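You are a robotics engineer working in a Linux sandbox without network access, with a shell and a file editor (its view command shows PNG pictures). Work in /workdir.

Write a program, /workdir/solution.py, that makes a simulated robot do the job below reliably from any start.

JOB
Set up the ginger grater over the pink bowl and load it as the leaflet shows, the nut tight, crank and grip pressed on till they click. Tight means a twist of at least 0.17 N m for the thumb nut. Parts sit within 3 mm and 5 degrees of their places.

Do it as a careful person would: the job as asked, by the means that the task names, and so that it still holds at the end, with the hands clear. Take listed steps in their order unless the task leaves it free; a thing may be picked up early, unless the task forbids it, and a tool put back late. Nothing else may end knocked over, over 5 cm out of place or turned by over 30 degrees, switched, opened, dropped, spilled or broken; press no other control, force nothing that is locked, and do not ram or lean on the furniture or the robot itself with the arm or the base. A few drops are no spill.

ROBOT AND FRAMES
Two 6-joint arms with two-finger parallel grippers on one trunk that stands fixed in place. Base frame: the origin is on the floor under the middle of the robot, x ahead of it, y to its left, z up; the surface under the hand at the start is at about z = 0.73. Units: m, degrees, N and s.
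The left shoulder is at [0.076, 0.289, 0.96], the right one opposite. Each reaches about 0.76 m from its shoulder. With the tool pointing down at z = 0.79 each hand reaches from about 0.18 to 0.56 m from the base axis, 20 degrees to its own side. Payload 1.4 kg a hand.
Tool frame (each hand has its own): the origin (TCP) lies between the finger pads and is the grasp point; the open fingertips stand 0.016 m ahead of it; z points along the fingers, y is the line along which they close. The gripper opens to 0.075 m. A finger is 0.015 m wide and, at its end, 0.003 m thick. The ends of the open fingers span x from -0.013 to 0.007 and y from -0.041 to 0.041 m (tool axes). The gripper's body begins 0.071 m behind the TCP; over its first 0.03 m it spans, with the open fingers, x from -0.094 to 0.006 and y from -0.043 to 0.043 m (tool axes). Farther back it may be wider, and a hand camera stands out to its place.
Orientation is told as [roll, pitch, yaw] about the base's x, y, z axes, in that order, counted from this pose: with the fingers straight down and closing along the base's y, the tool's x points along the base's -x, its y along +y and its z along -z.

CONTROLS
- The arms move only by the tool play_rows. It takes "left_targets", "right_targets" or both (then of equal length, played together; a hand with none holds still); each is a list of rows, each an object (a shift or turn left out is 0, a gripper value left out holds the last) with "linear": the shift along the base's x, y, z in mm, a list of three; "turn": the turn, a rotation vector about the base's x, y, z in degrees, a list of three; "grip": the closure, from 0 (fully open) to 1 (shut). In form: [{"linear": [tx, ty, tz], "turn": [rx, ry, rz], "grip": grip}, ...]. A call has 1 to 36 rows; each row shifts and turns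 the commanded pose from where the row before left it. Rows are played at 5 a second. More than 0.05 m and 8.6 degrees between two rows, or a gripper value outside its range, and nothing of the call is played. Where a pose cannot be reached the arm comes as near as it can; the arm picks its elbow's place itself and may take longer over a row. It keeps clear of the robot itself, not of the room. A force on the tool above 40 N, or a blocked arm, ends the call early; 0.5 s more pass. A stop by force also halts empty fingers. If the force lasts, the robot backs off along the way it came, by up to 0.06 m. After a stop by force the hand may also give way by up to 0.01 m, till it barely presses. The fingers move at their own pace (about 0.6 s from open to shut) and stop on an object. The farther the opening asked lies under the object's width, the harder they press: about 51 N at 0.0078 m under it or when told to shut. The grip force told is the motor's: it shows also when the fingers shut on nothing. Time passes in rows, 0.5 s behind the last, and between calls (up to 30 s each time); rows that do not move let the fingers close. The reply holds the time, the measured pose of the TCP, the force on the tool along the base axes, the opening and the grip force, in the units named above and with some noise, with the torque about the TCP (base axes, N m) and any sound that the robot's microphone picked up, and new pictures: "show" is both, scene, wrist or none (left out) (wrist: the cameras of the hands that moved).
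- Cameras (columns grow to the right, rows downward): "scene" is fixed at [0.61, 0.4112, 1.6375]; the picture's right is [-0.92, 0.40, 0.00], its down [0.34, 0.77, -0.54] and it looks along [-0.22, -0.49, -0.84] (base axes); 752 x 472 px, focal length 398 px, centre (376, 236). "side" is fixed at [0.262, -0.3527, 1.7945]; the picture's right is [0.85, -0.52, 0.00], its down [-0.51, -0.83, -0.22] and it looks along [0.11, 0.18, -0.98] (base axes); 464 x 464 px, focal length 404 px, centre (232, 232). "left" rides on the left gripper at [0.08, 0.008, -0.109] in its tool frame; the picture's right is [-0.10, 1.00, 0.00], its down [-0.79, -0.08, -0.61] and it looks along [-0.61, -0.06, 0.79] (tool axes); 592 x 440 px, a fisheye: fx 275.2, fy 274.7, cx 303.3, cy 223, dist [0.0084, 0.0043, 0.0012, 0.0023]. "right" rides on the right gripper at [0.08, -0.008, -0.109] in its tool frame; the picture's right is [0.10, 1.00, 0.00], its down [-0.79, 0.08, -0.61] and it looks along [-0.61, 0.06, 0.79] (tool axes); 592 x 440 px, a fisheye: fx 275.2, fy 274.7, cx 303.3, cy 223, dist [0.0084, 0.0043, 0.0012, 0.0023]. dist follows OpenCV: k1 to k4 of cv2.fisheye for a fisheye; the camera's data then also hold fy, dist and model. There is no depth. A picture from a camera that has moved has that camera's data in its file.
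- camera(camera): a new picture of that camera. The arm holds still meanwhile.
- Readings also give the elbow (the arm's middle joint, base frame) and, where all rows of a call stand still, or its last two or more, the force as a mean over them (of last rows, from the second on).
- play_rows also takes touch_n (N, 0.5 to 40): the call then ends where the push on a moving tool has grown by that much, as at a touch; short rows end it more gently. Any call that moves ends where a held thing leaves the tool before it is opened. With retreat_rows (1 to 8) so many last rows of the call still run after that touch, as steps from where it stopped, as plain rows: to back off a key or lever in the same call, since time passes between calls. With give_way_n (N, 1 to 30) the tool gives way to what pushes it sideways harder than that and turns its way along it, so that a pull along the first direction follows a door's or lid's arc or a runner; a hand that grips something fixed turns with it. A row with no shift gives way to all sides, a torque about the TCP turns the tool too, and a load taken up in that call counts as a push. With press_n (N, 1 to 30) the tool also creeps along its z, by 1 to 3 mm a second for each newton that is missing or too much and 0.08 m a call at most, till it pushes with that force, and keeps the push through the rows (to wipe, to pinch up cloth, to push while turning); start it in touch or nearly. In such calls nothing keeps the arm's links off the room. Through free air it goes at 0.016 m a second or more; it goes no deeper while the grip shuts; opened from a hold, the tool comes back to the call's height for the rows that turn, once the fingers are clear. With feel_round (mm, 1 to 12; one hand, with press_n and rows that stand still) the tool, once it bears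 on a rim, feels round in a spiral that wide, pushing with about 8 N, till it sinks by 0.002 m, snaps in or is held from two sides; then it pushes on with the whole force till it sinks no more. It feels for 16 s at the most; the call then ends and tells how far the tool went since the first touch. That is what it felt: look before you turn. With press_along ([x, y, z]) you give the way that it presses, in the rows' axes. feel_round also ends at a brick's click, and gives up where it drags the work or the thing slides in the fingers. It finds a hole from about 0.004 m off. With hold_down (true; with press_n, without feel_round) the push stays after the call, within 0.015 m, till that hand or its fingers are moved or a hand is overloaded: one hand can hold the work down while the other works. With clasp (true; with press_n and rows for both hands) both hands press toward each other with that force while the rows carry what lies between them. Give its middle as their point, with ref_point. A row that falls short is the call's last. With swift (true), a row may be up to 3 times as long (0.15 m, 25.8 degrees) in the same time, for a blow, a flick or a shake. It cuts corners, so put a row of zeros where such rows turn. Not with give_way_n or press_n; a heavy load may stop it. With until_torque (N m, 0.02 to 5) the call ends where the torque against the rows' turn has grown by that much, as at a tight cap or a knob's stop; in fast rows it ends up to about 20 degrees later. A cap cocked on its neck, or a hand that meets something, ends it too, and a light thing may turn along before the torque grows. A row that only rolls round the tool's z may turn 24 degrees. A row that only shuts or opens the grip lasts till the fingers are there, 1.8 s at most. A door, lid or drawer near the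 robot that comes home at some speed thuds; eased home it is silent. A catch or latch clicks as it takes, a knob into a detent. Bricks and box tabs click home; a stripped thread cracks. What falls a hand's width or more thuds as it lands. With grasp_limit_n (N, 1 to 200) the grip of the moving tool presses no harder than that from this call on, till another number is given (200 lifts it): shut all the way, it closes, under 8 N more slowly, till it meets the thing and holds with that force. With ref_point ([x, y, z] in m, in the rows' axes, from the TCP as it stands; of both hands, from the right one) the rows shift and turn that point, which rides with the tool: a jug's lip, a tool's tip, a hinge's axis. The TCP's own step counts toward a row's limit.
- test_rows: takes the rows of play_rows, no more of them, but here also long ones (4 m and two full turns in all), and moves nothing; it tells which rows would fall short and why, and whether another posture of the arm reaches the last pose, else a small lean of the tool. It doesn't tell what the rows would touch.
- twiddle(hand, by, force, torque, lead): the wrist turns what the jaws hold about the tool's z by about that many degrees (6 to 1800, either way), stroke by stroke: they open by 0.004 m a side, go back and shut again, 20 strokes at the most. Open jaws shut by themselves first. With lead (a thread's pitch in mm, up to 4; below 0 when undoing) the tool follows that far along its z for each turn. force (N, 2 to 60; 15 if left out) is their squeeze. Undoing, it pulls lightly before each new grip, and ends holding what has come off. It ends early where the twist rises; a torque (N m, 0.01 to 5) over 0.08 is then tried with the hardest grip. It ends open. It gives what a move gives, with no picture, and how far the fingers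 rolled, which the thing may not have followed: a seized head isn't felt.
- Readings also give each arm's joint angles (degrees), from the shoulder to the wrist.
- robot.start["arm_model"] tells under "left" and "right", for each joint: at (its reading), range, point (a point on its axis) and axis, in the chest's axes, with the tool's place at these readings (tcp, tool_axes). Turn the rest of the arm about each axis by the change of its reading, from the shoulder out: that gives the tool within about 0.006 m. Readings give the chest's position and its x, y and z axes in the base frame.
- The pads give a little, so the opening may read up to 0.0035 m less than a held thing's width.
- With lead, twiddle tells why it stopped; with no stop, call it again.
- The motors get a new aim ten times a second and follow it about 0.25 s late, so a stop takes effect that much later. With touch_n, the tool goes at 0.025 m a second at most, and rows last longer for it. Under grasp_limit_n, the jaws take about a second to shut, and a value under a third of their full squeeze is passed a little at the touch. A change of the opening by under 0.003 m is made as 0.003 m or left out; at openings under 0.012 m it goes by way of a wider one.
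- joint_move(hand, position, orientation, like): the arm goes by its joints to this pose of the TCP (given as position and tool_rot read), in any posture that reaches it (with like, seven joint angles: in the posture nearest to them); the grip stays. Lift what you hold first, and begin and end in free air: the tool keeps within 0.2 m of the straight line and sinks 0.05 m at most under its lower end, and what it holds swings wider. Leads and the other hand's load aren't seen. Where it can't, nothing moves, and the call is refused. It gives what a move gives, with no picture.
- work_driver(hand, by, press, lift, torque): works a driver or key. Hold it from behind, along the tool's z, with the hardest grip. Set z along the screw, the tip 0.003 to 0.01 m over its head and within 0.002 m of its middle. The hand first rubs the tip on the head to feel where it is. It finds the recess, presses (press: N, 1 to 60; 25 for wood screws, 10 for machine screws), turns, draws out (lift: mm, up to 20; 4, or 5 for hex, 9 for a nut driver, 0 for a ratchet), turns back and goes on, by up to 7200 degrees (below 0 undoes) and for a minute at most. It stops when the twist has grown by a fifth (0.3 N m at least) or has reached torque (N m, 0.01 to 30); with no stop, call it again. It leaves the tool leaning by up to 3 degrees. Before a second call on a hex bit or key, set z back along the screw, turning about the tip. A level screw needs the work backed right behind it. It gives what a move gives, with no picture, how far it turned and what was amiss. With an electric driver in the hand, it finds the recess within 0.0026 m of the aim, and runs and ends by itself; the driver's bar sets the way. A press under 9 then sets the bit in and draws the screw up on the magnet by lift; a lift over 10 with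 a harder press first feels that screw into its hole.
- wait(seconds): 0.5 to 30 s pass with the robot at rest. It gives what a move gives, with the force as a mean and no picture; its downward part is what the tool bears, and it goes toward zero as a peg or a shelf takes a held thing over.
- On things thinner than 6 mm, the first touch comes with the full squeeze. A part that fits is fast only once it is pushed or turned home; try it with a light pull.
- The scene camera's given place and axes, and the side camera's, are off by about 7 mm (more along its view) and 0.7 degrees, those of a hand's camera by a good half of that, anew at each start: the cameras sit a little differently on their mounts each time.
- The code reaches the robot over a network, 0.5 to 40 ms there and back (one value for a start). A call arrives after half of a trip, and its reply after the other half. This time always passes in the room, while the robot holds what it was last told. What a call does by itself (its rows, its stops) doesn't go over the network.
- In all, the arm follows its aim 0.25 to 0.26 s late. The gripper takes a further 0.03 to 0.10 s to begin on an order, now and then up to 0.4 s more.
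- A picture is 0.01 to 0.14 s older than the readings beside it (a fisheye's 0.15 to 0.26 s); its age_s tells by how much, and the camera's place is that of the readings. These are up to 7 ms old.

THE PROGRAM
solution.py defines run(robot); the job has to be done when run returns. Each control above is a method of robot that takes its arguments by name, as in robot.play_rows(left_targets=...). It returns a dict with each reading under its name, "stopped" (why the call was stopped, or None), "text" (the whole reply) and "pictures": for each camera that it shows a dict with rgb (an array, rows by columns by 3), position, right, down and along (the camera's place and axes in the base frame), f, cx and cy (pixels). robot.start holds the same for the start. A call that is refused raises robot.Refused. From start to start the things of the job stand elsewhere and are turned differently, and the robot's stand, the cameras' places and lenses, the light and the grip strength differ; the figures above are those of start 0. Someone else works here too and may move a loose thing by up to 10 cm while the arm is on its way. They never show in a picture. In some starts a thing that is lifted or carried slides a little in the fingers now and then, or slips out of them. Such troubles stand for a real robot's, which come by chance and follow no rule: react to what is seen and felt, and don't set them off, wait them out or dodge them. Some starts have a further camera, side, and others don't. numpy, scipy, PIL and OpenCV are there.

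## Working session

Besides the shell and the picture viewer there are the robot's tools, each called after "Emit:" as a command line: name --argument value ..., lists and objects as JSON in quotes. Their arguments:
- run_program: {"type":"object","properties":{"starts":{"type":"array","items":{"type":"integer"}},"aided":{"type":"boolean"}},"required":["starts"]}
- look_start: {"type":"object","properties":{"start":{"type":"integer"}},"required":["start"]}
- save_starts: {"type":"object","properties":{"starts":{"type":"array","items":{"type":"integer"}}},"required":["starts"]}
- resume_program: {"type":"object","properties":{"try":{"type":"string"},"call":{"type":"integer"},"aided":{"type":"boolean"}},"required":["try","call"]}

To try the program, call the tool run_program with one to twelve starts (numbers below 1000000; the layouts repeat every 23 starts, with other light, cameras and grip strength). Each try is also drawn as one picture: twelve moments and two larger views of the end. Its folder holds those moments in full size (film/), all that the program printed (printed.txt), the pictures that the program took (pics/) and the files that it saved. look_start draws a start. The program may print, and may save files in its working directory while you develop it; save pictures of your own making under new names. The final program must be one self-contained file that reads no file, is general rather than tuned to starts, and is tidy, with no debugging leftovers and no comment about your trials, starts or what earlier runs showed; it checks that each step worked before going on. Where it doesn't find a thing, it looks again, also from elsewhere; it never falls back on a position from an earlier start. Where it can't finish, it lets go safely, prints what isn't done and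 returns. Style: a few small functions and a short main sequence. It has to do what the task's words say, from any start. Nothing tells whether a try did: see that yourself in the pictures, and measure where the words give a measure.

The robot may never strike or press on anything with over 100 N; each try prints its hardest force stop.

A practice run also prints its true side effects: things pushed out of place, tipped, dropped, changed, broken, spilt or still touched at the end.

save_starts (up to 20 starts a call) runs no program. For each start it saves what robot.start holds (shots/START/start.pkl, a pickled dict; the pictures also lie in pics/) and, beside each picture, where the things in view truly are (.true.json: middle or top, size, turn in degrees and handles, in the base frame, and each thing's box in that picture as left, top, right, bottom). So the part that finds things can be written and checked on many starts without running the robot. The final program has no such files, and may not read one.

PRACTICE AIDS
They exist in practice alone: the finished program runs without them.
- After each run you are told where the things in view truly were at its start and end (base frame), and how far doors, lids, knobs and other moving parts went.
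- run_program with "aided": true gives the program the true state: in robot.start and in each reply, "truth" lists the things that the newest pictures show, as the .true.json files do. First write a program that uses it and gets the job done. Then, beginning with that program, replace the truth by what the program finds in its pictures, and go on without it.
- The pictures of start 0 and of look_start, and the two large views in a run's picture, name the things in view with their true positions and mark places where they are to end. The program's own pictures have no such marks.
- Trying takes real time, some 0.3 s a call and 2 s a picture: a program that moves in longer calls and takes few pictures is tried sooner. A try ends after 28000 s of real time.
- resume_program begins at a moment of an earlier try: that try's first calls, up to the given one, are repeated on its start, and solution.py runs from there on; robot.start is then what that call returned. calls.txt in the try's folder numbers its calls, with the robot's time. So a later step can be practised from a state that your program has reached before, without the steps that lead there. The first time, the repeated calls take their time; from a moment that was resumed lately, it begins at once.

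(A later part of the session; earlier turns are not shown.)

Emit:
run_program --starts '[100,101,102,103,104,105,106,107,108,109,110,111]'

```text
start 100: the program ran to its end; ended at 2095 s after 1532 calls; force stops 0; side effects: none; picture: runs/055_start100/film.png
truly, at the start (base frame, m): grater base middle [0.587, -0.201, 0.745], turned 44.0 degrees; catch bowl middle [0.609, 0.03, 0.76], turned 10.0 degrees; grater column middle [0.339, -0.213, 0.765], turned 9.0 degrees; drum housing middle [0.402, -0.359, 0.778], turned 102.0 degrees; grating drum middle [0.48, 0.032, 0.764], turned 94.0 degrees; feed hopper middle [0.7, -0.464, 0.758], turned -158.0 degrees; ginger chunk middle [0.439, 0.221, 0.748], turned -153.0 degrees; ginger chunk middle [0.377, 0.117, 0.748], turned 81.0 degrees; pusher middle [0.403, -0.55, 0.764], turned -24.0 degrees; thumb nut middle [0.421, -0.181, 0.739], turned 103.0 degrees; grater crank middle [0.509, -0.415, 0.74], turned 88.0 degrees; crank grip middle [0.418, -0.476, 0.742], turned -151.0 degrees; drum cradle middle [0.48, 0.042, 0.742], turned -86.0 degrees
truly, at the end (base frame, m): grater base middle [0.384, -0.113, 0.745], turned -118.0 degrees; catch bowl middle [0.403, -0.079, 0.774], turned 13.0 degrees; grater column middle [0.345, -0.16, 0.779], turned -118.0 degrees; drum housing middle [0.358, -0.16, 0.844], turned -117.0 degrees; grating drum middle [0.359, -0.157, 0.847], turned 153.0 degrees; feed hopper middle [0.359, -0.159, 0.907], turned -117.0 degrees; ginger chunk middle [0.364, -0.148, 0.89], turned -142.0 degrees; ginger chunk middle [0.353, -0.172, 0.89], turned 40.0 degrees; pusher middle [0.358, -0.159, 0.943], turned 63.0 degrees; thumb nut middle [0.31, -0.141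, 0.76], turned 47.0 degrees; grater crank middle [0.331, -0.209, 0.821], turned 155.0 degrees; crank grip middle [0.322, -0.223, 0.792], turned -27.0 degrees
setting the base in reach: the base is not where it was
The grater is set up and loaded.

start 101: the program ran to its end; ended at 2188 s after 1578 calls; force stops 0; side effects: none; picture: runs/055_start101/film.png
truly, at the start (base frame, m): grater base middle [0.479, 0.054, 0.745], turned 15.0 degrees; catch bowl middle [0.552, 0.291, 0.76], turned 167.0 degrees; grater column middle [0.687, 0.073, 0.765], turned 140.0 degrees; drum housing middle [0.507, -0.124, 0.778], turned 38.0 degrees; grating drum middle [0.422, 0.237, 0.764], turned 95.0 degrees; feed hopper middle [0.644, -0.088, 0.758], turned 83.0 degrees; ginger chunk middle [0.665, 0.273, 0.748], turned 76.0 degrees; ginger chunk middle [0.672, 0.339, 0.748], turned -54.0 degrees; pusher middle [0.399, -0.319, 0.764], turned 121.0 degrees; thumb nut middle [0.468, -0.216, 0.739], turned -148.0 degrees; grater crank middle [0.774, -0.304, 0.74], turned 92.0 degrees; crank grip middle [0.555, -0.297, 0.742], turned -34.0 degrees; drum cradle middle [0.421, 0.247, 0.742], turned -85.0 degrees
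truly, at the end (base frame, m): grater base middle [0.442, 0.058, 0.745], turned -97.0 degrees; catch bowl middle [0.447, 0.096, 0.774], turned 142.0 degrees; grater column middle [0.423, 0.0, 0.779], turned -97.0 degrees; drum housing middle [0.435, 0.004, 0.844], turned -98.0 degrees; grating drum middle [0.435, 0.007, 0.847], turned 172.0 degrees; feed hopper middle [0.435, 0.006, 0.907], turned 82.0 degrees; ginger chunk middle [0.438, 0.018, 0.89], turned 41.0 degrees; ginger chunk middle [0.432, -0.007, 0.89], turned -89.0 degrees; pusher middle [0.434, 0.005, 0.943], turned -99.0 degrees; thumb nut middle [0.383, 0.005, 0.76], turned 155.0 degrees; grater crank middle [0.425, -0.052, 0.821], turned 174.0 degrees; crank grip middle [0.42, -0.067, 0.792], turned -8.0 degrees; drum cradle middle [0.421, 0.247, 0.742], turned -85.0 degrees
setting the base in reach: the right hand met something
The grater is set up and loaded.

start 102: the program ran to its end; ended at 1544 s after 1144 calls; force stops 0; side effects: none; picture: runs/055_start102/film.png
truly, at the start (base frame, m): grater base middle [0.395, -0.021, 0.745], turned -157.0 degrees; catch bowl middle [0.499, 0.242, 0.76], turned -25.0 degrees; grater column middle [0.303, -0.242, 0.765], turned -80.0 degrees; drum housing middle [0.618, -0.141, 0.778], turned 103.0 degrees; grating drum middle [0.287, 0.225, 0.764], turned 85.0 degrees; feed hopper middle [0.483, -0.268, 0.758], turned -103.0 degrees; ginger chunk middle [0.441, 0.409, 0.748], turned 66.0 degrees; ginger chunk middle [0.487, 0.125, 0.748], turned -175.0 degrees; pusher middle [0.632, -0.25, 0.764], turned -51.0 degrees; thumb nut middle [0.287, -0.461, 0.739], turned -97.0 degrees; grater crank middle [0.608, -0.412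, 0.74], turned -92.0 degrees; crank grip middle [0.584, -0.04, 0.742], turned 80.0 degrees; drum cradle middle [0.288, 0.235, 0.742], turned -95.0 degrees
truly, at the end (base frame, m): grater base middle [0.418, -0.029, 0.745], turned -116.0 degrees; catch bowl middle [0.436, 0.007, 0.774], turned -63.0 degrees; grater column middle [0.381, -0.078, 0.779], turned -116.0 degrees; drum housing middle [0.394, -0.078, 0.844], turned -114.0 degrees; grating drum middle [0.395, -0.074, 0.847], turned 155.0 degrees; feed hopper middle [0.395, -0.076, 0.907], turned -114.0 degrees; ginger chunk middle [0.391, -0.089, 0.89], turned -48.0 degrees; ginger chunk middle [0.399, -0.063, 0.89], turned -123.0 degrees; pusher middle [0.395, -0.075, 0.943], turned -114.0 degrees; thumb nut middle [0.345, -0.06, 0.76], turned 55.0 degrees; grater crank middle [0.369, -0.128, 0.821], turned 158.0 degrees; crank grip middle [0.36, -0.141, 0.792], turned -25.0 degrees; drum cradle middle [0.288, 0.234, 0.742], turned -95.0 degrees
setting the base in reach: the base is not where it was
setting the base in reach: the base lies the other way round
The grater is set up and loaded.

start 103: the program ran to its end; ended at 627 s after 410 calls; force stops 0; side effects: none; picture: runs/055_start103/film.png
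truly, at the start (base frame, m): grater base middle [0.423, -0.041, 0.745], turned -26.0 degrees; catch bowl middle [0.536, 0.238, 0.76], turned -69.0 degrees; grater column middle [0.484, -0.211, 0.765], turned -105.0 degrees; drum housing middle [0.601, -0.407, 0.778], turned 24.0 degrees; grating drum middle [0.31, 0.15, 0.764], turned 78.0 degrees; feed hopper middle [0.445, -0.294, 0.758], turned -32.0 degrees; ginger chunk middle [0.46, 0.465, 0.748], turned -116.0 degrees; ginger chunk middle [0.307, 0.287, 0.748], turned 88.0 degrees; pusher middle [0.419, -0.533, 0.764], turned 24.0 degrees; thumb nut middle [0.366, -0.181, 0.739], turned -17.0 degrees; grater crank middle [0.419, -0.39, 0.74], turned -155.0 degrees; crank grip middle [0.37, -0.254, 0.742], turned -84.0 degrees; drum cradle middle [0.312, 0.159, 0.742], turned -102.0 degrees; leaflet middle [0.689, -0.129, 0.863], turned -86.0 degrees
truly, at the end (base frame, m): grater base middle [0.402, 0.028, 0.745], turned -109.0 degrees; catch bowl middle [0.415, 0.065, 0.774], turned -101.0 degrees; grater column middle [0.373, -0.025, 0.779], turned -109.0 degrees; drum housing middle [0.601, -0.407, 0.778], turned 24.0 degrees; grating drum middle [0.31, 0.15, 0.764], turned 78.0 degrees; feed hopper middle [0.445, -0.294, 0.758], turned -32.0 degrees; ginger chunk middle [0.46, 0.465, 0.748], turned -116.0 degrees; ginger chunk middle [0.307, 0.287, 0.748], turned 88.0 degrees; pusher middle [0.419, -0.533, 0.764], turned 24.0 degrees; thumb nut middle [0.479, -0.12, 0.739], turned 50.0 degrees; grater crank middle [0.419, -0.39, 0.74], turned -155.0 degrees; crank grip middle [0.37, -0.254, 0.742], turned -84.0 degrees; drum cradle middle [0.312, 0.159, 0.742], turned -102.0 degrees
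thumb nut: the nut slipped out of the fingers
thumb nut: no grasp suits the nut
thumb nut: no grasp suits the nut
thumb nut: no grasp suits the nut
thumb nut: no grasp suits the nut
thumb nut: no grasp suits the nut
thumb nut: no grasp suits the nut
thumb nut: no grasp suits the nut
Not done: thumb nut, housing, drum, crank, grip, letting the crank hang, hopper, first ginger, second ginger, pusher

start 104: the program ran to its end; ended at 1408 s after 1079 calls; force stops 0; side effects: none; picture: runs/055_start104/film.png
truly, at the start (base frame, m): grater base middle [0.314, -0.065, 0.745], turned -139.0 degrees; catch bowl middle [0.517, 0.066, 0.76], turned 4.0 degrees; grater column middle [0.247, -0.318, 0.765], turned 35.0 degrees; drum housing middle [0.511, -0.307, 0.778], turned 79.0 degrees; grating drum middle [0.393, 0.21, 0.764], turned 94.0 degrees; feed hopper middle [0.631, -0.495, 0.758], turned 117.0 degrees; ginger chunk middle [0.271, 0.215, 0.748], turned 103.0 degrees; ginger chunk middle [0.557, 0.303, 0.748], turned -171.0 degrees; pusher middle [0.409, -0.431, 0.764], turned -115.0 degrees; thumb nut middle [0.325, -0.378, 0.739], turned 123.0 degrees; grater crank middle [0.507, -0.408, 0.74], turned -6.0 degrees; crank grip middle [0.403, -0.567, 0.742], turned -13.0 degrees; drum cradle middle [0.392, 0.22, 0.742], turned -86.0 degrees
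truly, at the end (base frame, m): grater base middle [0.361, -0.07, 0.745], turned -116.0 degrees; catch bowl middle [0.378, -0.035, 0.774], turned -32.0 degrees; grater column middle [0.324, -0.119, 0.779], turned -116.0 degrees; drum housing middle [0.337, -0.118, 0.844], turned -115.0 degrees; grating drum middle [0.338, -0.116, 0.847], turned 155.0 degrees; feed hopper middle [0.337, -0.118, 0.907], turned -114.0 degrees; ginger chunk middle [0.345, -0.103, 0.89], turned 110.0 degrees; ginger chunk middle [0.333, -0.125, 0.89], turned 155.0 degrees; pusher middle [0.336, -0.118, 0.942], turned -114.0 degrees; thumb nut middle [0.288, -0.101, 0.76], turned 151.0 degrees; grater crank middle [0.311, -0.169, 0.821], turned 158.0 degrees; crank grip middle [0.302, -0.182, 0.793], turned -25.0 degrees; drum cradle middle [0.392, 0.219, 0.742], turned -86.0 degrees
The grater is set up and loaded.

start 105: the program ran to its end; ended at 1162 s after 551 calls; force stops 0; side effects: none; picture: runs/055_start105/film.png
truly, at the start (base frame, m): grater base middle [0.372, -0.073, 0.745], turned -8.0 degrees; catch bowl middle [0.537, 0.326, 0.76], turned -97.0 degrees; grater column middle [0.62, -0.236, 0.765], turned 117.0 degrees; drum housing middle [0.605, -0.354, 0.778], turned 29.0 degrees; grating drum middle [0.402, 0.154, 0.764], turned 84.0 degrees; feed hopper middle [0.56, -0.039, 0.758], turned 68.0 degrees; ginger chunk middle [0.228, 0.285, 0.748], turned 10.0 degrees; ginger chunk middle [0.318, 0.269, 0.748], turned 168.0 degrees; pusher middle [0.389, -0.486, 0.764], turned -87.0 degrees; thumb nut middle [0.457, -0.429, 0.739], turned 77.0 degrees; grater crank middle [0.376, -0.292, 0.74], turned -133.0 degrees; crank grip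 middle [0.231, -0.269, 0.742], turned -157.0 degrees; drum cradle middle [0.403, 0.163, 0.742], turned -96.0 degrees
truly, at the end (base frame, m): grater base middle [0.356, -0.054, 0.745], turned -106.0 degrees; catch bowl middle [0.38, -0.018, 0.777], turned -152.0 degrees; grater column middle [0.62, -0.236, 0.765], turned 117.0 degrees; drum housing middle [0.605, -0.354, 0.778], turned 29.0 degrees; grating drum middle [0.402, 0.154, 0.764], turned 84.0 degrees; feed hopper middle [0.56, -0.039, 0.758], turned 68.0 degrees; ginger chunk middle [0.228, 0.285, 0.748], turned 10.0 degrees; ginger chunk middle [0.318, 0.269, 0.748], turned 168.0 degrees; pusher middle [0.389, -0.486, 0.764], turned -87.0 degrees; thumb nut middle [0.457, -0.429, 0.739], turned 77.0 degrees; grater crank middle [0.376, -0.292, 0.74], turned -133.0 degrees; crank grip middle [0.265, -0.279, 0.742], turned -169.0 degrees; drum cradle middle [0.403, 0.163, 0.742], turned -96.0 degrees
setting the base in reach: the base is not where it was
bowl: the bowl slipped out of the fingers
bowl: not found: bowl
bowl: not found: bowl
bowl: not found: bowl
bowl: not found: bowl
bowl: not found: bowl
bowl: not found: bowl
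bowl: not found: bowl
Not done: bowl, column, thumb nut, housing, drum, crank, grip, letting the crank hang, hopper, first ginger, second ginger, pusher

start 106: the program ran to its end; ended at 1523 s after 1129 calls; force stops 0; side effects: none; picture: runs/055_start106/film.png
truly, at the start (base frame, m): grater base middle [0.378, 0.079, 0.745], turned -89.0 degrees; catch bowl middle [0.455, 0.298, 0.76], turned 96.0 degrees; grater column middle [0.229, 0.131, 0.765], turned 26.0 degrees; drum housing middle [0.314, -0.349, 0.778], turned -145.0 degrees; grating drum middle [0.242, 0.312, 0.764], turned 93.0 degrees; feed hopper middle [0.411, -0.251, 0.758], turned 25.0 degrees; ginger chunk middle [0.385, 0.429, 0.748], turned 81.0 degrees; ginger chunk middle [0.425, 0.52, 0.748], turned -131.0 degrees; pusher middle [0.416, -0.51, 0.764], turned -77.0 degrees; thumb nut middle [0.31, -0.095, 0.739], turned -9.0 degrees; grater crank middle [0.502, -0.07, 0.74], turned 125.0 degrees; crank grip middle [0.209, -0.234, 0.742], turned 64.0 degrees; drum cradle middle [0.242, 0.321, 0.742], turned -87.0 degrees; leaflet middle [0.693, 0.051, 0.863], turned -89.0 degrees
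truly, at the end (base frame, m): grater base middle [0.421, 0.094, 0.745], turned -103.0 degrees; catch bowl middle [0.43, 0.132, 0.774], turned 75.0 degrees; grater column middle [0.395, 0.038, 0.779], turned -103.0 degrees; drum housing middle [0.407, 0.041, 0.844], turned -101.0 degrees; grating drum middle [0.408, 0.044, 0.847], turned 169.0 degrees; feed hopper middle [0.407, 0.043, 0.907], turned 80.0 degrees; ginger chunk middle [0.404, 0.031, 0.89], turned 102.0 degrees; ginger chunk middle [0.408, 0.056, 0.89], turned 146.0 degrees; pusher middle [0.406, 0.044, 0.943], turned 80.0 degrees; thumb nut middle [0.356, 0.048, 0.76], turned -7.0 degrees; grater crank middle [0.396, -0.014, 0.821], turned 172.0 degrees; crank grip middle [0.392, -0.029, 0.792], turned -11.0 degrees; drum cradle middle [0.242, 0.321, 0.742], turned -87.0 degrees
bowl: the base is not where it was
The grater is set up and loaded.

start 107: the program ran to its end; ended at 1622 s after 1306 calls; force stops 0; side effects: none; picture: runs/055_start107/film.png
truly, at the start (base frame, m): grater base middle [0.438, 0.086, 0.745], turned -152.0 degrees; catch bowl middle [0.591, -0.075, 0.76], turned -80.0 degrees; grater column middle [0.358, -0.083, 0.765], turned -136.0 degrees; drum housing middle [0.517, -0.224, 0.778], turned 133.0 degrees; grating drum middle [0.74, 0.228, 0.764], turned 36.0 degrees; feed hopper middle [0.428, -0.364, 0.758], turned 60.0 degrees; ginger chunk middle [0.629, 0.142, 0.748], turned -41.0 degrees; ginger chunk middle [0.603, 0.307, 0.748], turned -175.0 degrees; pusher middle [0.304, -0.36, 0.764], turned 130.0 degrees; thumb nut middle [0.408, -0.204, 0.739], turned 86.0 degrees; grater crank middle [0.26, -0.179, 0.74], turned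 17.0 degrees; crank grip middle [0.184, -0.261, 0.742], turned -23.0 degrees
truly, at the end (base frame, m): grater base middle [0.427, 0.012, 0.745], turned -112.0 degrees; catch bowl middle [0.442, 0.048, 0.774], turned -70.0 degrees; grater column middle [0.393, -0.039, 0.779], turned -112.0 degrees; drum housing middle [0.405, -0.038, 0.844], turned -111.0 degrees; grating drum middle [0.407, -0.036, 0.847], turned 159.0 degrees; feed hopper middle [0.406, -0.037, 0.907], turned 69.0 degrees; ginger chunk middle [0.411, -0.022, 0.89], turned 26.0 degrees; ginger chunk middle [0.402, -0.046, 0.89], turned 164.0 degrees; pusher middle [0.405, -0.036, 0.943], turned -111.0 degrees; thumb nut middle [0.356, -0.024, 0.76], turned 119.0 degrees; grater crank middle [0.383, -0.091, 0.821], turned 161.0 degrees; crank grip middle [0.376, -0.105, 0.792], turned -21.0 degrees; tape measure middle [0.382, -0.594, 0.763], turned -123.0 degrees
The grater is set up and loaded.

start 108: the program ran to its end; ended at 1553 s after 1114 calls; force stops 0; side effects: rotary housing on the floor; rotary drum on the floor; picture: runs/055_start108/film.png
truly, at the start (base frame, m): grater base middle [0.484, -0.047, 0.745], turned 44.0 degrees; catch bowl middle [0.529, 0.176, 0.76], turned -6.0 degrees; grater column middle [0.365, -0.483, 0.765], turned -26.0 degrees; drum housing middle [0.634, -0.313, 0.778], turned 67.0 degrees; grating drum middle [0.4, 0.175, 0.764], turned 89.0 degrees; feed hopper middle [0.371, -0.24, 0.758], turned 3.0 degrees; ginger chunk middle [0.463, 0.394, 0.748], turned 107.0 degrees; ginger chunk middle [0.319, 0.124, 0.748], turned -106.0 degrees; pusher middle [0.463, -0.373, 0.764], turned -152.0 degrees; thumb nut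 middle [0.528, -0.38, 0.739], turned -138.0 degrees; grater crank middle [0.586, -0.595, 0.74], turned -78.0 degrees; crank grip middle [0.558, -0.27, 0.742], turned -89.0 degrees; drum cradle middle [0.4, 0.185, 0.742], turned -92.0 degrees
truly, at the end (base frame, m): grater base middle [0.411, -0.016, 0.745], turned -104.0 degrees; catch bowl middle [0.421, 0.022, 0.774], turned -23.0 degrees; grater column middle [0.385, -0.072, 0.779], turned -103.0 degrees; drum housing middle [-0.033, 0.313, 0.048], turned -56.0 degrees; grating drum middle [-0.036, 0.317, 0.044], turned 58.0 degrees; feed hopper middle [0.371, -0.24, 0.758], turned 3.0 degrees; ginger chunk middle [0.463, 0.394, 0.748], turned 107.0 degrees; ginger chunk middle [0.319, 0.124, 0.748], turned -106.0 degrees; pusher middle [0.463, -0.373, 0.764], turned -152.0 degrees; thumb nut middle [0.346, -0.062, 0.76], turned -128.0 degrees; grater crank middle [-0.024, 0.253, 0.047], turned -146.0 degrees; crank grip middle [0.397, -0.108, 0.76], turned 125.0 degrees; drum cradle middle [0.4, 0.184, 0.742], turned -91.0 degrees
setting the base in reach: the base is not where it was
grip: the grip is not seen in its place
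grip: not found: grip
grip: the crank is not seen on its shaft
grip: the crank is not seen on its shaft
grip: the crank is not seen on its shaft
grip: the crank is not seen on its shaft
grip: the crank is not seen on its shaft
grip: the crank is not seen on its shaft
Not done: grip, letting the crank hang, hopper, first ginger, second ginger, pusher

start 109: the program ran to its end; ended at 1631 s after 1207 calls; force stops 0; side effects: none; picture: runs/055_start109/film.png
truly, at the start (base frame, m): grater base middle [0.58, 0.055, 0.745], turned 33.0 degrees; catch bowl middle [0.553, 0.39, 0.76], turned 89.0 degrees; grater column middle [0.381, -0.352, 0.765], turned -62.0 degrees; drum housing middle [0.655, -0.125, 0.778], turned -84.0 degrees; grating drum middle [0.399, 0.312, 0.764], turned 71.0 degrees; feed hopper middle [0.531, -0.121, 0.758], turned 170.0 degrees; ginger chunk middle [0.472, 0.527, 0.748], turned -168.0 degrees; ginger chunk middle [0.428, 0.417, 0.748], turned -170.0 degrees; pusher middle [0.373, -0.239, 0.764], turned 116.0 degrees; thumb nut middle [0.571, -0.43, 0.739], turned 42.0 degrees; grater crank middle [0.363, 0.056, 0.74], turned 157.0 degrees; crank grip middle [0.37, -0.081, 0.742], turned 97.0 degrees; drum cradle middle [0.402, 0.321, 0.742], turned -109.0 degrees
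truly, at the end (base frame, m): grater base middle [0.406, 0.085, 0.745], turned -93.0 degrees; catch bowl middle [0.41, 0.124, 0.774], turned 70.0 degrees; grater column middle [0.391, 0.026, 0.779], turned -93.0 degrees; drum housing middle [0.402, 0.03, 0.844], turned -92.0 degrees; grating drum middle [0.402, 0.034, 0.847], turned 178.0 degrees; feed hopper middle [0.402, 0.032, 0.907], turned -92.0 degrees; ginger chunk middle [0.401, 0.042, 0.89], turned 134.0 degrees; ginger chunk middle [0.403, 0.017, 0.89], turned 111.0 degrees; pusher middle [0.402, 0.033, 0.943], turned -92.0 degrees; thumb nut middle [0.351, 0.028, 0.76], turned -180.0 degrees; grater crank middle [0.398, -0.026, 0.821], turned -180.0 degrees; crank grip middle [0.395, -0.041, 0.792], turned -2.0 degrees; drum cradle middle [0.402, 0.321, 0.742], turned -110.0 degrees
column: the column slid in the fingers
The grater is set up and loaded.

start 110: the program ran to its end; ended at 1800 s after 1312 calls; force stops 0; side effects: none; picture: runs/055_start110/film.png
truly, at the start (base frame, m): grater base middle [0.567, 0.038, 0.745], turned 84.0 degrees; catch bowl middle [0.468, 0.241, 0.76], turned 104.0 degrees; grater column middle [0.467, -0.174, 0.765], turned 178.0 degrees; drum housing middle [0.562, -0.192, 0.778], turned -53.0 degrees; grating drum middle [0.3, 0.147, 0.764], turned 75.0 degrees; feed hopper middle [0.348, -0.215, 0.758], turned 173.0 degrees; ginger chunk middle [0.45, 0.476, 0.748], turned -124.0 degrees; ginger chunk middle [0.349, 0.506, 0.748], turned 148.0 degrees; pusher middle [0.621, -0.315, 0.764], turned -43.0 degrees; thumb nut middle [0.407, -0.043, 0.739], turned -77.0 degrees; grater crank middle [0.33, -0.065, 0.74], turned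 -132.0 degrees; crank grip middle [0.514, -0.404, 0.742], turned 61.0 degrees; drum cradle middle [0.303, 0.156, 0.742], turned -105.0 degrees
truly, at the end (base frame, m): grater base middle [0.387, 0.017, 0.745], turned -112.0 degrees; catch bowl middle [0.402, 0.052, 0.774], turned 70.0 degrees; grater column middle [0.353, -0.035, 0.779], turned -112.0 degrees; drum housing middle [0.366, -0.034, 0.844], turned -114.0 degrees; grating drum middle [0.367, -0.031, 0.847], turned 156.0 degrees; feed hopper middle [0.366, -0.032, 0.907], turned -114.0 degrees; ginger chunk middle [0.362, -0.04, 0.89], turned -176.0 degrees; ginger chunk middle [0.371, -0.017, 0.89], turned -9.0 degrees; pusher middle [0.366, -0.032, 0.942], turned 67.0 degrees; thumb nut middle [0.316, -0.02, 0.76], turned -55.0 degrees; grater crank middle [0.341, -0.085, 0.821], turned 161.0 degrees; crank grip middle [0.334, -0.099, 0.792], turned -25.0 degrees; drum cradle middle [0.302, 0.155, 0.742], turned -105.0 degrees
setting the base in reach: a move was stopped: stopped in row 3 (left hand): the held thing left the tool; the commanded pose is now the measured one
The grater is set up and loaded.

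start 111: the program ran to its end; ended at 1538 s after 1156 calls; force stops 0; side effects: none; picture: runs/055_start111/film.png
truly, at the start (base frame, m): grater base middle [0.422, -0.044, 0.745], turned 4.0 degrees; catch bowl middle [0.578, 0.127, 0.76], turned 168.0 degrees; grater column middle [0.312, -0.368, 0.765], turned 74.0 degrees; drum housing middle [0.621, -0.024, 0.778], turned 141.0 degrees; grating drum middle [0.312, 0.133, 0.764], turned 74.0 degrees; feed hopper middle [0.548, -0.26, 0.758], turned 52.0 degrees; ginger chunk middle [0.678, 0.285, 0.748], turned -171.0 degrees; ginger chunk middle [0.613, 0.381, 0.748], turned 154.0 degrees; pusher middle [0.659, -0.377, 0.764], turned 49.0 degrees; thumb nut middle [0.418, -0.252, 0.739], turned -25.0 degrees; grater crank middle [0.347, -0.164, 0.74], turned 171.0 degrees; crank grip middle [0.462, -0.336, 0.742], turned -41.0 degrees; drum cradle middle [0.315, 0.142, 0.742], turned -106.0 degrees
truly, at the end (base frame, m): grater base middle [0.396, -0.012, 0.745], turned -109.0 degrees; catch bowl middle [0.409, 0.024, 0.774], turned 136.0 degrees; grater column middle [0.366, -0.065, 0.779], turned -109.0 degrees; drum housing middle [0.378, -0.063, 0.844], turned -107.0 degrees; grating drum middle [0.379, -0.06, 0.847], turned 163.0 degrees; feed hopper middle [0.378, -0.062, 0.907], turned 73.0 degrees; ginger chunk middle [0.382, -0.051, 0.89], turned 166.0 degrees; ginger chunk middle [0.377, -0.075, 0.89], turned 120.0 degrees; pusher middle [0.377, -0.062, 0.942], turned 73.0 degrees; thumb nut middle [0.328, -0.052, 0.76], turned 101.0 degrees; grater crank middle [0.359, -0.117, 0.821], turned 166.0 degrees; crank grip middle [0.351, -0.131, 0.793], turned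 -17.0 degrees; drum cradle middle [0.315, 0.142, 0.742], turned -106.0 degrees
The grater is set up and loaded.
```

```bash
cd /workdir; cat S L; ./T 055_start108 | tail -60
```

```text
#!/bin/bash
X='> travel\|set_jaws\|> bring\|> take_hold\|> insert\|see \|grp \|> scan\|> find\|> frame_m\|> confirm'"${Y:+\\|$Y}" /workdir/L "$@"
#!/bin/bash
# L run [from [to]] : compact log
awk -v a=${2:-0} -v b=${3:-99999} '!($1+0>0) || ($1>=a && $1<=b)' /workdir/runs/$1*/log.txt | grep -v "${X:-> travel\|set_jaws\|> bring\|> take_hold\|> insert}" | sed 's/  */ /g; s/\[ /[/g; s/ \]/]/g' | cut -c1-${C:-150}
 385 > start_nut left _
 387 > enter left _ 5.30
 404 slid 3.21 of 3.81 F 2.65
 411 slid -0.09 of 7 F 3.21
 411 > tighten left _
 704 STEP housing
 707 > pick right housing [-35.5 6. 103.4 110.4 110.4 -29.6] 3.10
 719 > set_down right [386.1 -484. 730. 0. 0. 102.6]
 729 slid 6.09 of 16 F 1.65
 734 > pick right housing [1.4 -0. 60.2 179.3 -0. -15.7] 60.00
 750 > enter right _ 11
 769 slid 8.90 of 7.69 F -3.06
 779 slid 10.53 of 13.89 F 9.07
 784 STEP drum
 789 > pick left drum [7.5 -0. 51.7 147.4 -0. -103.2] 57.00
 806 > enter left _ 63
 824 slid 14.02 of 6.72 F 0.90
 846 slid 60.44 of 59.94 F 8.68
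 851 STEP crank
 859 > pick right crank [-9.2 7.7 9. -45.5 97.5 -97.5] 18
 875 > set_down right [388.8 -500.2 743. 85.8 29.4 21.5]
 886 slid 6.52 of 16 F 2.79
 892 > pick right crank [39.9 11.8 7. -10.7 122. -122.] 14
 906 > back_drum _
 924 slid 3.71 of 20 F 10.57
 926 > enter right _ 6.90
 942 slid 6.70 of 6.60 F 7.57
 949 slid 7.50 of 11.10 F 10.38
 954 > press_crank right crank
 959 LAG [3.5 4.5 0.3]
 961 LAG [2.7 3.7 0.4]
 966 LAG [1.9 3.7 0.2]
 970 slid 5.85 of 15 F 8.78
 978 !! play_rows None heard: snap
 980 LAG [3.1 3.6 0.8]
 980 STEP grip
 980 > crank_angle _
 984 > pick right grip [-8.9 0. 14.6 137.9 -0. 115.7] 25
1002 > enter right _ 9
1017 slid 8.57 of 7.99 F 9.19
1022 slid 3.75 of 12.01 F 11.94
1024 !! play_rows None heard: thud
1032 > lose grip
1032 SETBACK the grip is not seen in its place
1032 > crank_angle _
1096 SETBACK not found: grip
1096 > crank_angle _
1099 SETBACK the crank is not seen on its shaft
1099 > crank_angle _
1101 SETBACK the crank is not seen on its shaft
1101 > crank_angle _
1103 SETBACK the crank is not seen on its shaft
1103 > crank_angle _
1105 SETBACK the crank is not seen on its shaft
1105 > crank_angle _
1107 SETBACK the crank is not seen on its shaft
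1107 > crank_angle _
1109 SETBACK the crank is not seen on its shaft
1111 !! play_rows None heard: thud, thud, thud, thud
1114 END cpu 294.86
```

```bash
cd /workdir; cat src/78_crank.py src/60_arm.py
```

```text
# ---------------------------------------------------------------- the drum, the crank and its grip

DRUM_PLACE = shift(-2.8, 0, 52.3) @ turn("y", -90)
CRANK_PLACE = shift(z=-44.6) @ turn("x", 180) @ turn("z", -90)
GRIP_PLACE = shift(56, 0, 14)


def fit_drum(world):
    """Slides the drum in, rolled as far as the arm's reach calls for."""
    seats = [Seat(world.drum, world.housing, DRUM_PLACE @ turn("z", -roll), 70, push=6, clear=38, mouth=-25, short=10, arm=world.left)
             for roll in (0, 9, 18, 27)]
    lifting = np.minimum(grasp_costs(world.left, world.drum, [world.drum.pose], LIFT)[0], 20)
    fit_part(min(seats, key=lambda seat: (lifting + seat.costs(world.left)).min() + seats.index(seat) / 3))


def back_drum(world, angle=0):
    """Takes hold of the drum with the left hand, and keeps it pushed into the housing."""
    arm, drum, way = world.left, world.drum, -world.drum.pose[:3, 2]
    take_hold(arm, drum, *best_grasp(arm, drum, DRUM, (8 if angle else 28) * way, angle))
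    drive({arm: arm.read})
    slide(arm, way, 20, 6)
    drive({arm: arm.read + arm.strain(arm.read, 3 * way)})
    drum.put(world.housing, DRUM_PLACE @ turn("z", yaw_of(inv(DRUM_PLACE) @ drum.place)), spread(0.6, 0.6, 1.5, 1, 1, 3))
    world.housing.loosen(spread(0.7, 1))


def press_crank(arm, crank):
    """Presses the hub on with the fingertips, while the other hand pushes back, till it clicks."""
    world, way = arm.world, -crank.pose[:3, 2]
    touch, _ = best_grasp(arm, crank, HUB_PRESS, 25 * way)
    set_jaws(arm, 0)
    travel(arm, arm.joints_for(crank.pose @ shift(z=35) @ touch))
    for height in (15, 0, -3):
        look(arm, world.housing, crank)
        glide(arm, crank.pose @ shift(z=height) @ touch)
    settle(arm, crank.pose @ shift(z=-3) @ touch)
    slide(arm, way, 15, 2)
    starts = {each: each.read for each in world.arms}
    for force in itertools.takewhile(lambda _: not world.clicked, range(5, 36, 3)):
        pushes = {arm: force * way, arm.other: -(force + 4) * way}
        drive({each: start + each.strain(start, pushes[each]) for each, start in starts.items()}, 0.1)
    drive({arm: starts[arm], arm.other: starts[arm.other] + arm.other.strain(starts[arm.other], -3 * way)}, 0.15)
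    glide(arm, shift(*-40 * way) @ arm.pose)


def confirm_click(seat):
    if not seat.thing.world.clicked:
        confirm(seat)
        raise Setback(f"the {seat.thing.name} does not click")
    seat.thing.put(seat.host, seat.place @ turn("z", yaw_of(inv(seat.place) @ seat.thing.place)), spread(0.4, 0.4, 1, 1, 1, 3))


def fit_crank(world):
    hub_hidden = np.where(CRANK.grasps[:, 0, 0] > 0, 20, 0)
    seat = Seat(world.crank, world.drum, CRANK_PLACE, 13.9, push=3, short=14, handicap=hub_hidden, arm=world.right)
    if not world.crank.fitted:
        later = Seat(world.grip, world.drum, CRANK_PLACE @ GRIP_PLACE, 16, short=8, arm=world.right)
        fetch(world.grip, later.costs, pick_up=False)
        carry_to(fetch(world.crank, seat.costs), seat)
        world.clicked = False
    if not world.left.busy:
        back_drum(world)
    if not world.crank.fitted:
        insert(world.right, seat)
    if not world.clicked:
        press_crank(world.right, world.crank)
    confirm_click(seat)


def fit_grip(world):
    """Slides the grip on its pin, and squeezes it home with the jaws across it and the crank."""
    arm, grip = world.right, world.grip
    seat = Seat(grip, world.crank, GRIP_PLACE, 16, push=3, short=8, arm=arm)
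    if not grip.fitted:
        world.clicked = False
        crank_angle(world)
        fit_part(seat)
    if not world.clicked:
        take_hold(arm, grip, *best_grasp(arm, grip, GRIP_CLAMP))
        let_go(arm)
    confirm_click(seat)


def crank_angle(world):
    """Finds how the drum is turned. Tells how far it has to go on clockwise till the crank hangs down."""
    arm, drum, crank = world.right, world.drum, world.crank
    point_camera(arm, crank.pose[:3, 3], [crank], crank.pose[:3, :2].T, 170)
    view = photograph(arm)
    observe(view, world.housing, world.column, world.base)
    group = [(t.shape, inv(crank.pose) @ t.pose) for t in (crank, world.grip) if t.fitted]
    guesses = {angle: inv(view.camera.pose) @ drum.pose @ turn("z", angle) @ crank.place for angle in range(-180, 180, 6)}
    merits = {angle: fit(view, group, guess, spread(2, 2, 2, 1, 1, 2), guess).merit for angle, guess in guesses.items()}
    drum.put(world.housing, drum.place @ turn("z", max(merits, key=merits.get)), spread(0.5, 0.5, 1.5, 0.5, 0.5, 5))
    if observe(view, crank).score < SEEN:
        raise Setback("the crank is not seen on its shaft")
    return yaw_of(inv(crank.pose) @ turn("y", 90))


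def hang_crank(world):
    """Turns the drum till the crank hangs straight down, and leaves it pushed home."""
    for stroke in range(9):
        if world.left.busy:
            let_go(world.left)
        angle = np.clip(crank_angle(world), -25, 25)
        if abs(angle) < 3 * min(stroke, 2):
            return
        back_drum(world, angle)
        twist(world.left, world.drum.pose, angle, 4, 4)
    raise Setback("the crank does not hang straight down")


# ---------------------------------------------------------------- moving the arms

MOUNT = {"left": from_step([80.2, 7.94, -108.6, -28.45, -31.37, 91.77]),
         "right": from_step([80.1, -7.85, -108.6, -30.56, -27.72, 81.11])}
PLAY = np.array([0.15, 0.2, 0.2, 0.7, 0.7, 0.7])
FRICTION = np.array([0.1, 0.3, 0.25, 0.2, 0.15, 0.15])


class Arm(Frame):
    """The frame of a tool. The soft joints have an aim and a reading, and truly stand an error off the reading."""

    def __init__(self, world, side):
        super().__init__(Frame(world, shift(*SHOULDER[side]), spread(4, 0.7)), EYE, spread(1, 1, 1, 2.2, 2.2, 2.7))
        self.side, self.error, self.camera = side, np.zeros(6), Frame(self, MOUNT[side], spread(0))
        self.aim = self.read = self.reading()
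        self.busy, self.pinch, self.mishaps = False, 0.0, np.zeros((0, 6))
        self.follow()

    def reading(self):
        roll, pitch, yaw = self.world.reply[self.side + "_tool_rot"]
        position = np.multiply(self.world.reply[self.side + "_position"], 1000)
        return joints_for(self.side, shift(*position) @ turn("z", yaw) @ turn("y", pitch) @ turn("x", roll) @ turn("y", 180))

    def follow(self):
        before, self.read, self.width = self.read, self.reading(), self.world.reply[self.side + "_width"] * 1000
        self.loosen(spread(*PLAY) * min(abs(self.read - before).max() / 60, 1))
        self.correct(0)

    def own_slopes(self):
        return joint_slopes(self.side, self.read + self.error)

    def correct(self, step):
        self.error = self.error + step
        self.place = shift(*-SHOULDER[self.side]) @ links(self.side, self.read + self.error)[-1]

    def links(self, joints):
        return self.parent.pose @ shift(*-SHOULDER[self.side]) @ np.array(links(self.side, joints + self.error))

    def joints_for(self, tool):
        return joints_for(self.side, shift(*SHOULDER[self.side]) @ inv(self.parent.pose) @ tool) - self.error

    def strain(self, joints, force, point=(0, 0, 10)):
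        """How far the aim has to lead the joints for a point of the tool to push with a force."""
        *frames, tool = self.links(joints)
        point = tool[..., :3, :3] @ point + tool[..., :3, 3]
        return np.stack([(np.cross(point - frame[..., :3, 3], force) * frame[..., :3, axis]).sum(-1)
                         for frame, axis in zip(frames, (2, 1, 1, 1, 2, 0))], -1) / STIFFNESS

    def sag(self, joints):
        return self.strain(joints, (0, 0, self.held.kind.weight if self.held else 0))

    @property
    def push(self):
        """The force that the tool exerts, beyond bearing its load."""
        slopes, lead = self.strain(self.read, np.eye(3)), self.aim - self.read - self.sag(self.read)
        return np.linalg.lstsq((slopes / FRICTION).T, lead / FRICTION, rcond=None)[0]

    def shun(self):
        self.mishaps = np.vstack([self.mishaps, self.read])

    def dread(self, joints):
        """How often something went wrong near each set of joint angles."""
        return (cdist(joints * (2, 2, 2, 1, 1, 1), self.mishaps * (2, 2, 2, 1, 1, 1), "chebyshev") < 24).sum(1)

    def fingers(self):
        return [(FINGER, np.diag([1, side, 1, 1]) @ shift(y=self.width / 2)) for side in (1, -1)]

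    @property
    def held(self):
        return next((thing for thing in self.world.things if thing.parent is self), None)


def note(world, reply):
    """Takes in what a move gave."""
    world.reply = reply
    world.clicked |= "snap" in reply["text"] or "click" in reply["text"]
    for arm in world.arms:
        arm.follow()
        if reply["stopped"] or f"{arm.side} hand out of reach" in reply["text"]:
            arm.aim = arm.read
    for arm in world.arms:
        if arm.held and arm.pinch and (arm.width < max(0.4 * arm.pinch, arm.pinch - 4) or "left the tool" in reply["text"]):
            feel_slip(arm, arm.held)
    if reply["stopped"]:
        raise Setback(f"a move was stopped: {reply['stopped']}")


def feel_slip(arm, thing):
    """Shuts the jaws anew to feel whether a thing that has slid is still between them."""
    least, arm.pinch = min(0.4 * arm.pinch, 2), 0.0
    set_jaws(arm, 0, thing.kind.squeeze)
    if arm.width < least:
        lose(thing)
        raise Setback(f"the {thing.name} slipped out of the fingers")
    arm.pinch = arm.width
    thing.loosen(spread(6, 10))
    raise Setback(f"the {thing.name} slid in the fingers")


def rows_for(arm, path):
    tools = links(arm.side, path)[-1]
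    return [dict(linear=(b - a)[:3, 3].tolist(), turn=to_step(b @ inv(a))[3:].tolist()) for a, b in zip(tools, tools[1:])]


def play(paths):
    """Takes the aim of one arm, or of both, along a path of joint angles."""
    world = next(iter(paths)).world
    rows = {arm: rows_for(arm, np.array([arm.aim, *path])) for arm, path in paths.items()}
    for first in range(0, max(map(len, rows.values())), 36):
        reply = world.robot.play_rows(**{arm.side + "_targets": rows[arm][first:first + 36] for arm in rows})
        for arm, path in paths.items():
            arm.aim = path[:first + 36][-1]
        note(world, reply)
        if "would meet" in world.reply["text"]:
            arm.shun()
            raise Blocked("the robot was in its own way")


def drive(aims, pace=1.0, still=0):
    """Moves the aim of one arm, or of both, straight to new joint angles."""
    rough = [row for arm, aim in aims.items() for row in rows_for(arm, np.linspace(arm.aim, aim, 9))]
    count = int(8 * max(max(norm(row["linear"]) / 32, norm(row["turn"]) / 6.4) for row in rough) / pace) + 1
    shares = np.minimum(np.arange(1, count + still + 1) / count, 1)
    shares -= 0.04 * np.sin(2 * np.pi * shares) + 0.015 * np.sin(4 * np.pi * shares)
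    play({arm: arm.aim + np.outer(shares, aim - arm.aim) for arm, aim in aims.items()})


def set_jaws(arm, width, squeeze=200):
    rows = [dict(grip=float(np.clip(1 - width / 75, 0, 1))), {}]
    note(arm.world, arm.world.robot.play_rows(**{arm.side + "_targets": rows}, grasp_limit_n=squeeze))


def ease(arm, aim, pace):
    """Moves the aim, and takes it back if the tool meets something."""
    drive({arm: aim}, pace)
    if norm(arm.push) > 8:
        drive({arm: arm.read + arm.sag(arm.read)})
        arm.shun()
        raise Blocked(f"the {arm.side} hand met something")


def nudge(arm, tool):
    """Moves the aim by nearly as much as the tool is off a pose."""
    ease(arm, arm.aim + 0.8 * (arm.joints_for(tool) - arm.read), 0.25)


def slide(arm, way, length, push, stride=4):
    """Moves the tool along a line, pushing harder where it sticks. Tells how far it got."""
    start, trim, gone, force = arm.pose, arm.aim - arm.read, 0.0, 0.0
    while force <= push and gone < length:
        goal = arm.joints_for(shift(*way * min(gone + stride, length + 1.5)) @ start)
        drive({arm: goal + trim + arm.strain(goal, force * way)}, 0.15)
        before, gone = gone, (arm.pose - start)[:3, 3] @ way
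        force = force + 1.5 if gone - before < 1.2 else max(force - 1.5, 0) if gone - before > 1.5 * stride else force
    return gone


def settle(arm, tool, tolerance=0.8, tries=4):
    for _ in range(tries):
        miss = to_step(inv(tool) @ arm.pose)
        if norm(miss[:3]) < tolerance and norm(miss[3:]) < 1.5 * tolerance:
            return
        nudge(arm, tool)


def glide(arm, tool, pace=0.3):
    """A short, straight move through free air."""
    goal = np.clip(arm.joints_for(tool), LOWEST - 1, HIGHEST + 1)
    ease(arm, goal + arm.sag(goal) + FRICTION * np.tanh((goal - arm.read) / 0.3), pace)


def photograph(arm):
    return View(arm.world.robot.camera(camera=arm.side)["pictures"][arm.side], arm.camera)


def calibrate_camera(arm):
    """Finds how the camera sits on the hand from its picture of the open fingers."""
    view, guess = photograph(arm), inv(MOUNT[arm.side])
    doubt = carry(MOUNT[arm.side]) @ spread(4, 4, 6, 0.3, 0.3, 0.3) @ carry(MOUNT[arm.side]).T
    fits = [fit(view, arm.fingers(), guess, doubt, shift(z=z) @ guess, 24, reaches=(8, 4, 2, 2)) for z in (-10, -5, 0, 5, 10)]
    arm.camera.place, arm.lens = inv(max(fits, key=lambda found: found.merit).pose), view
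```

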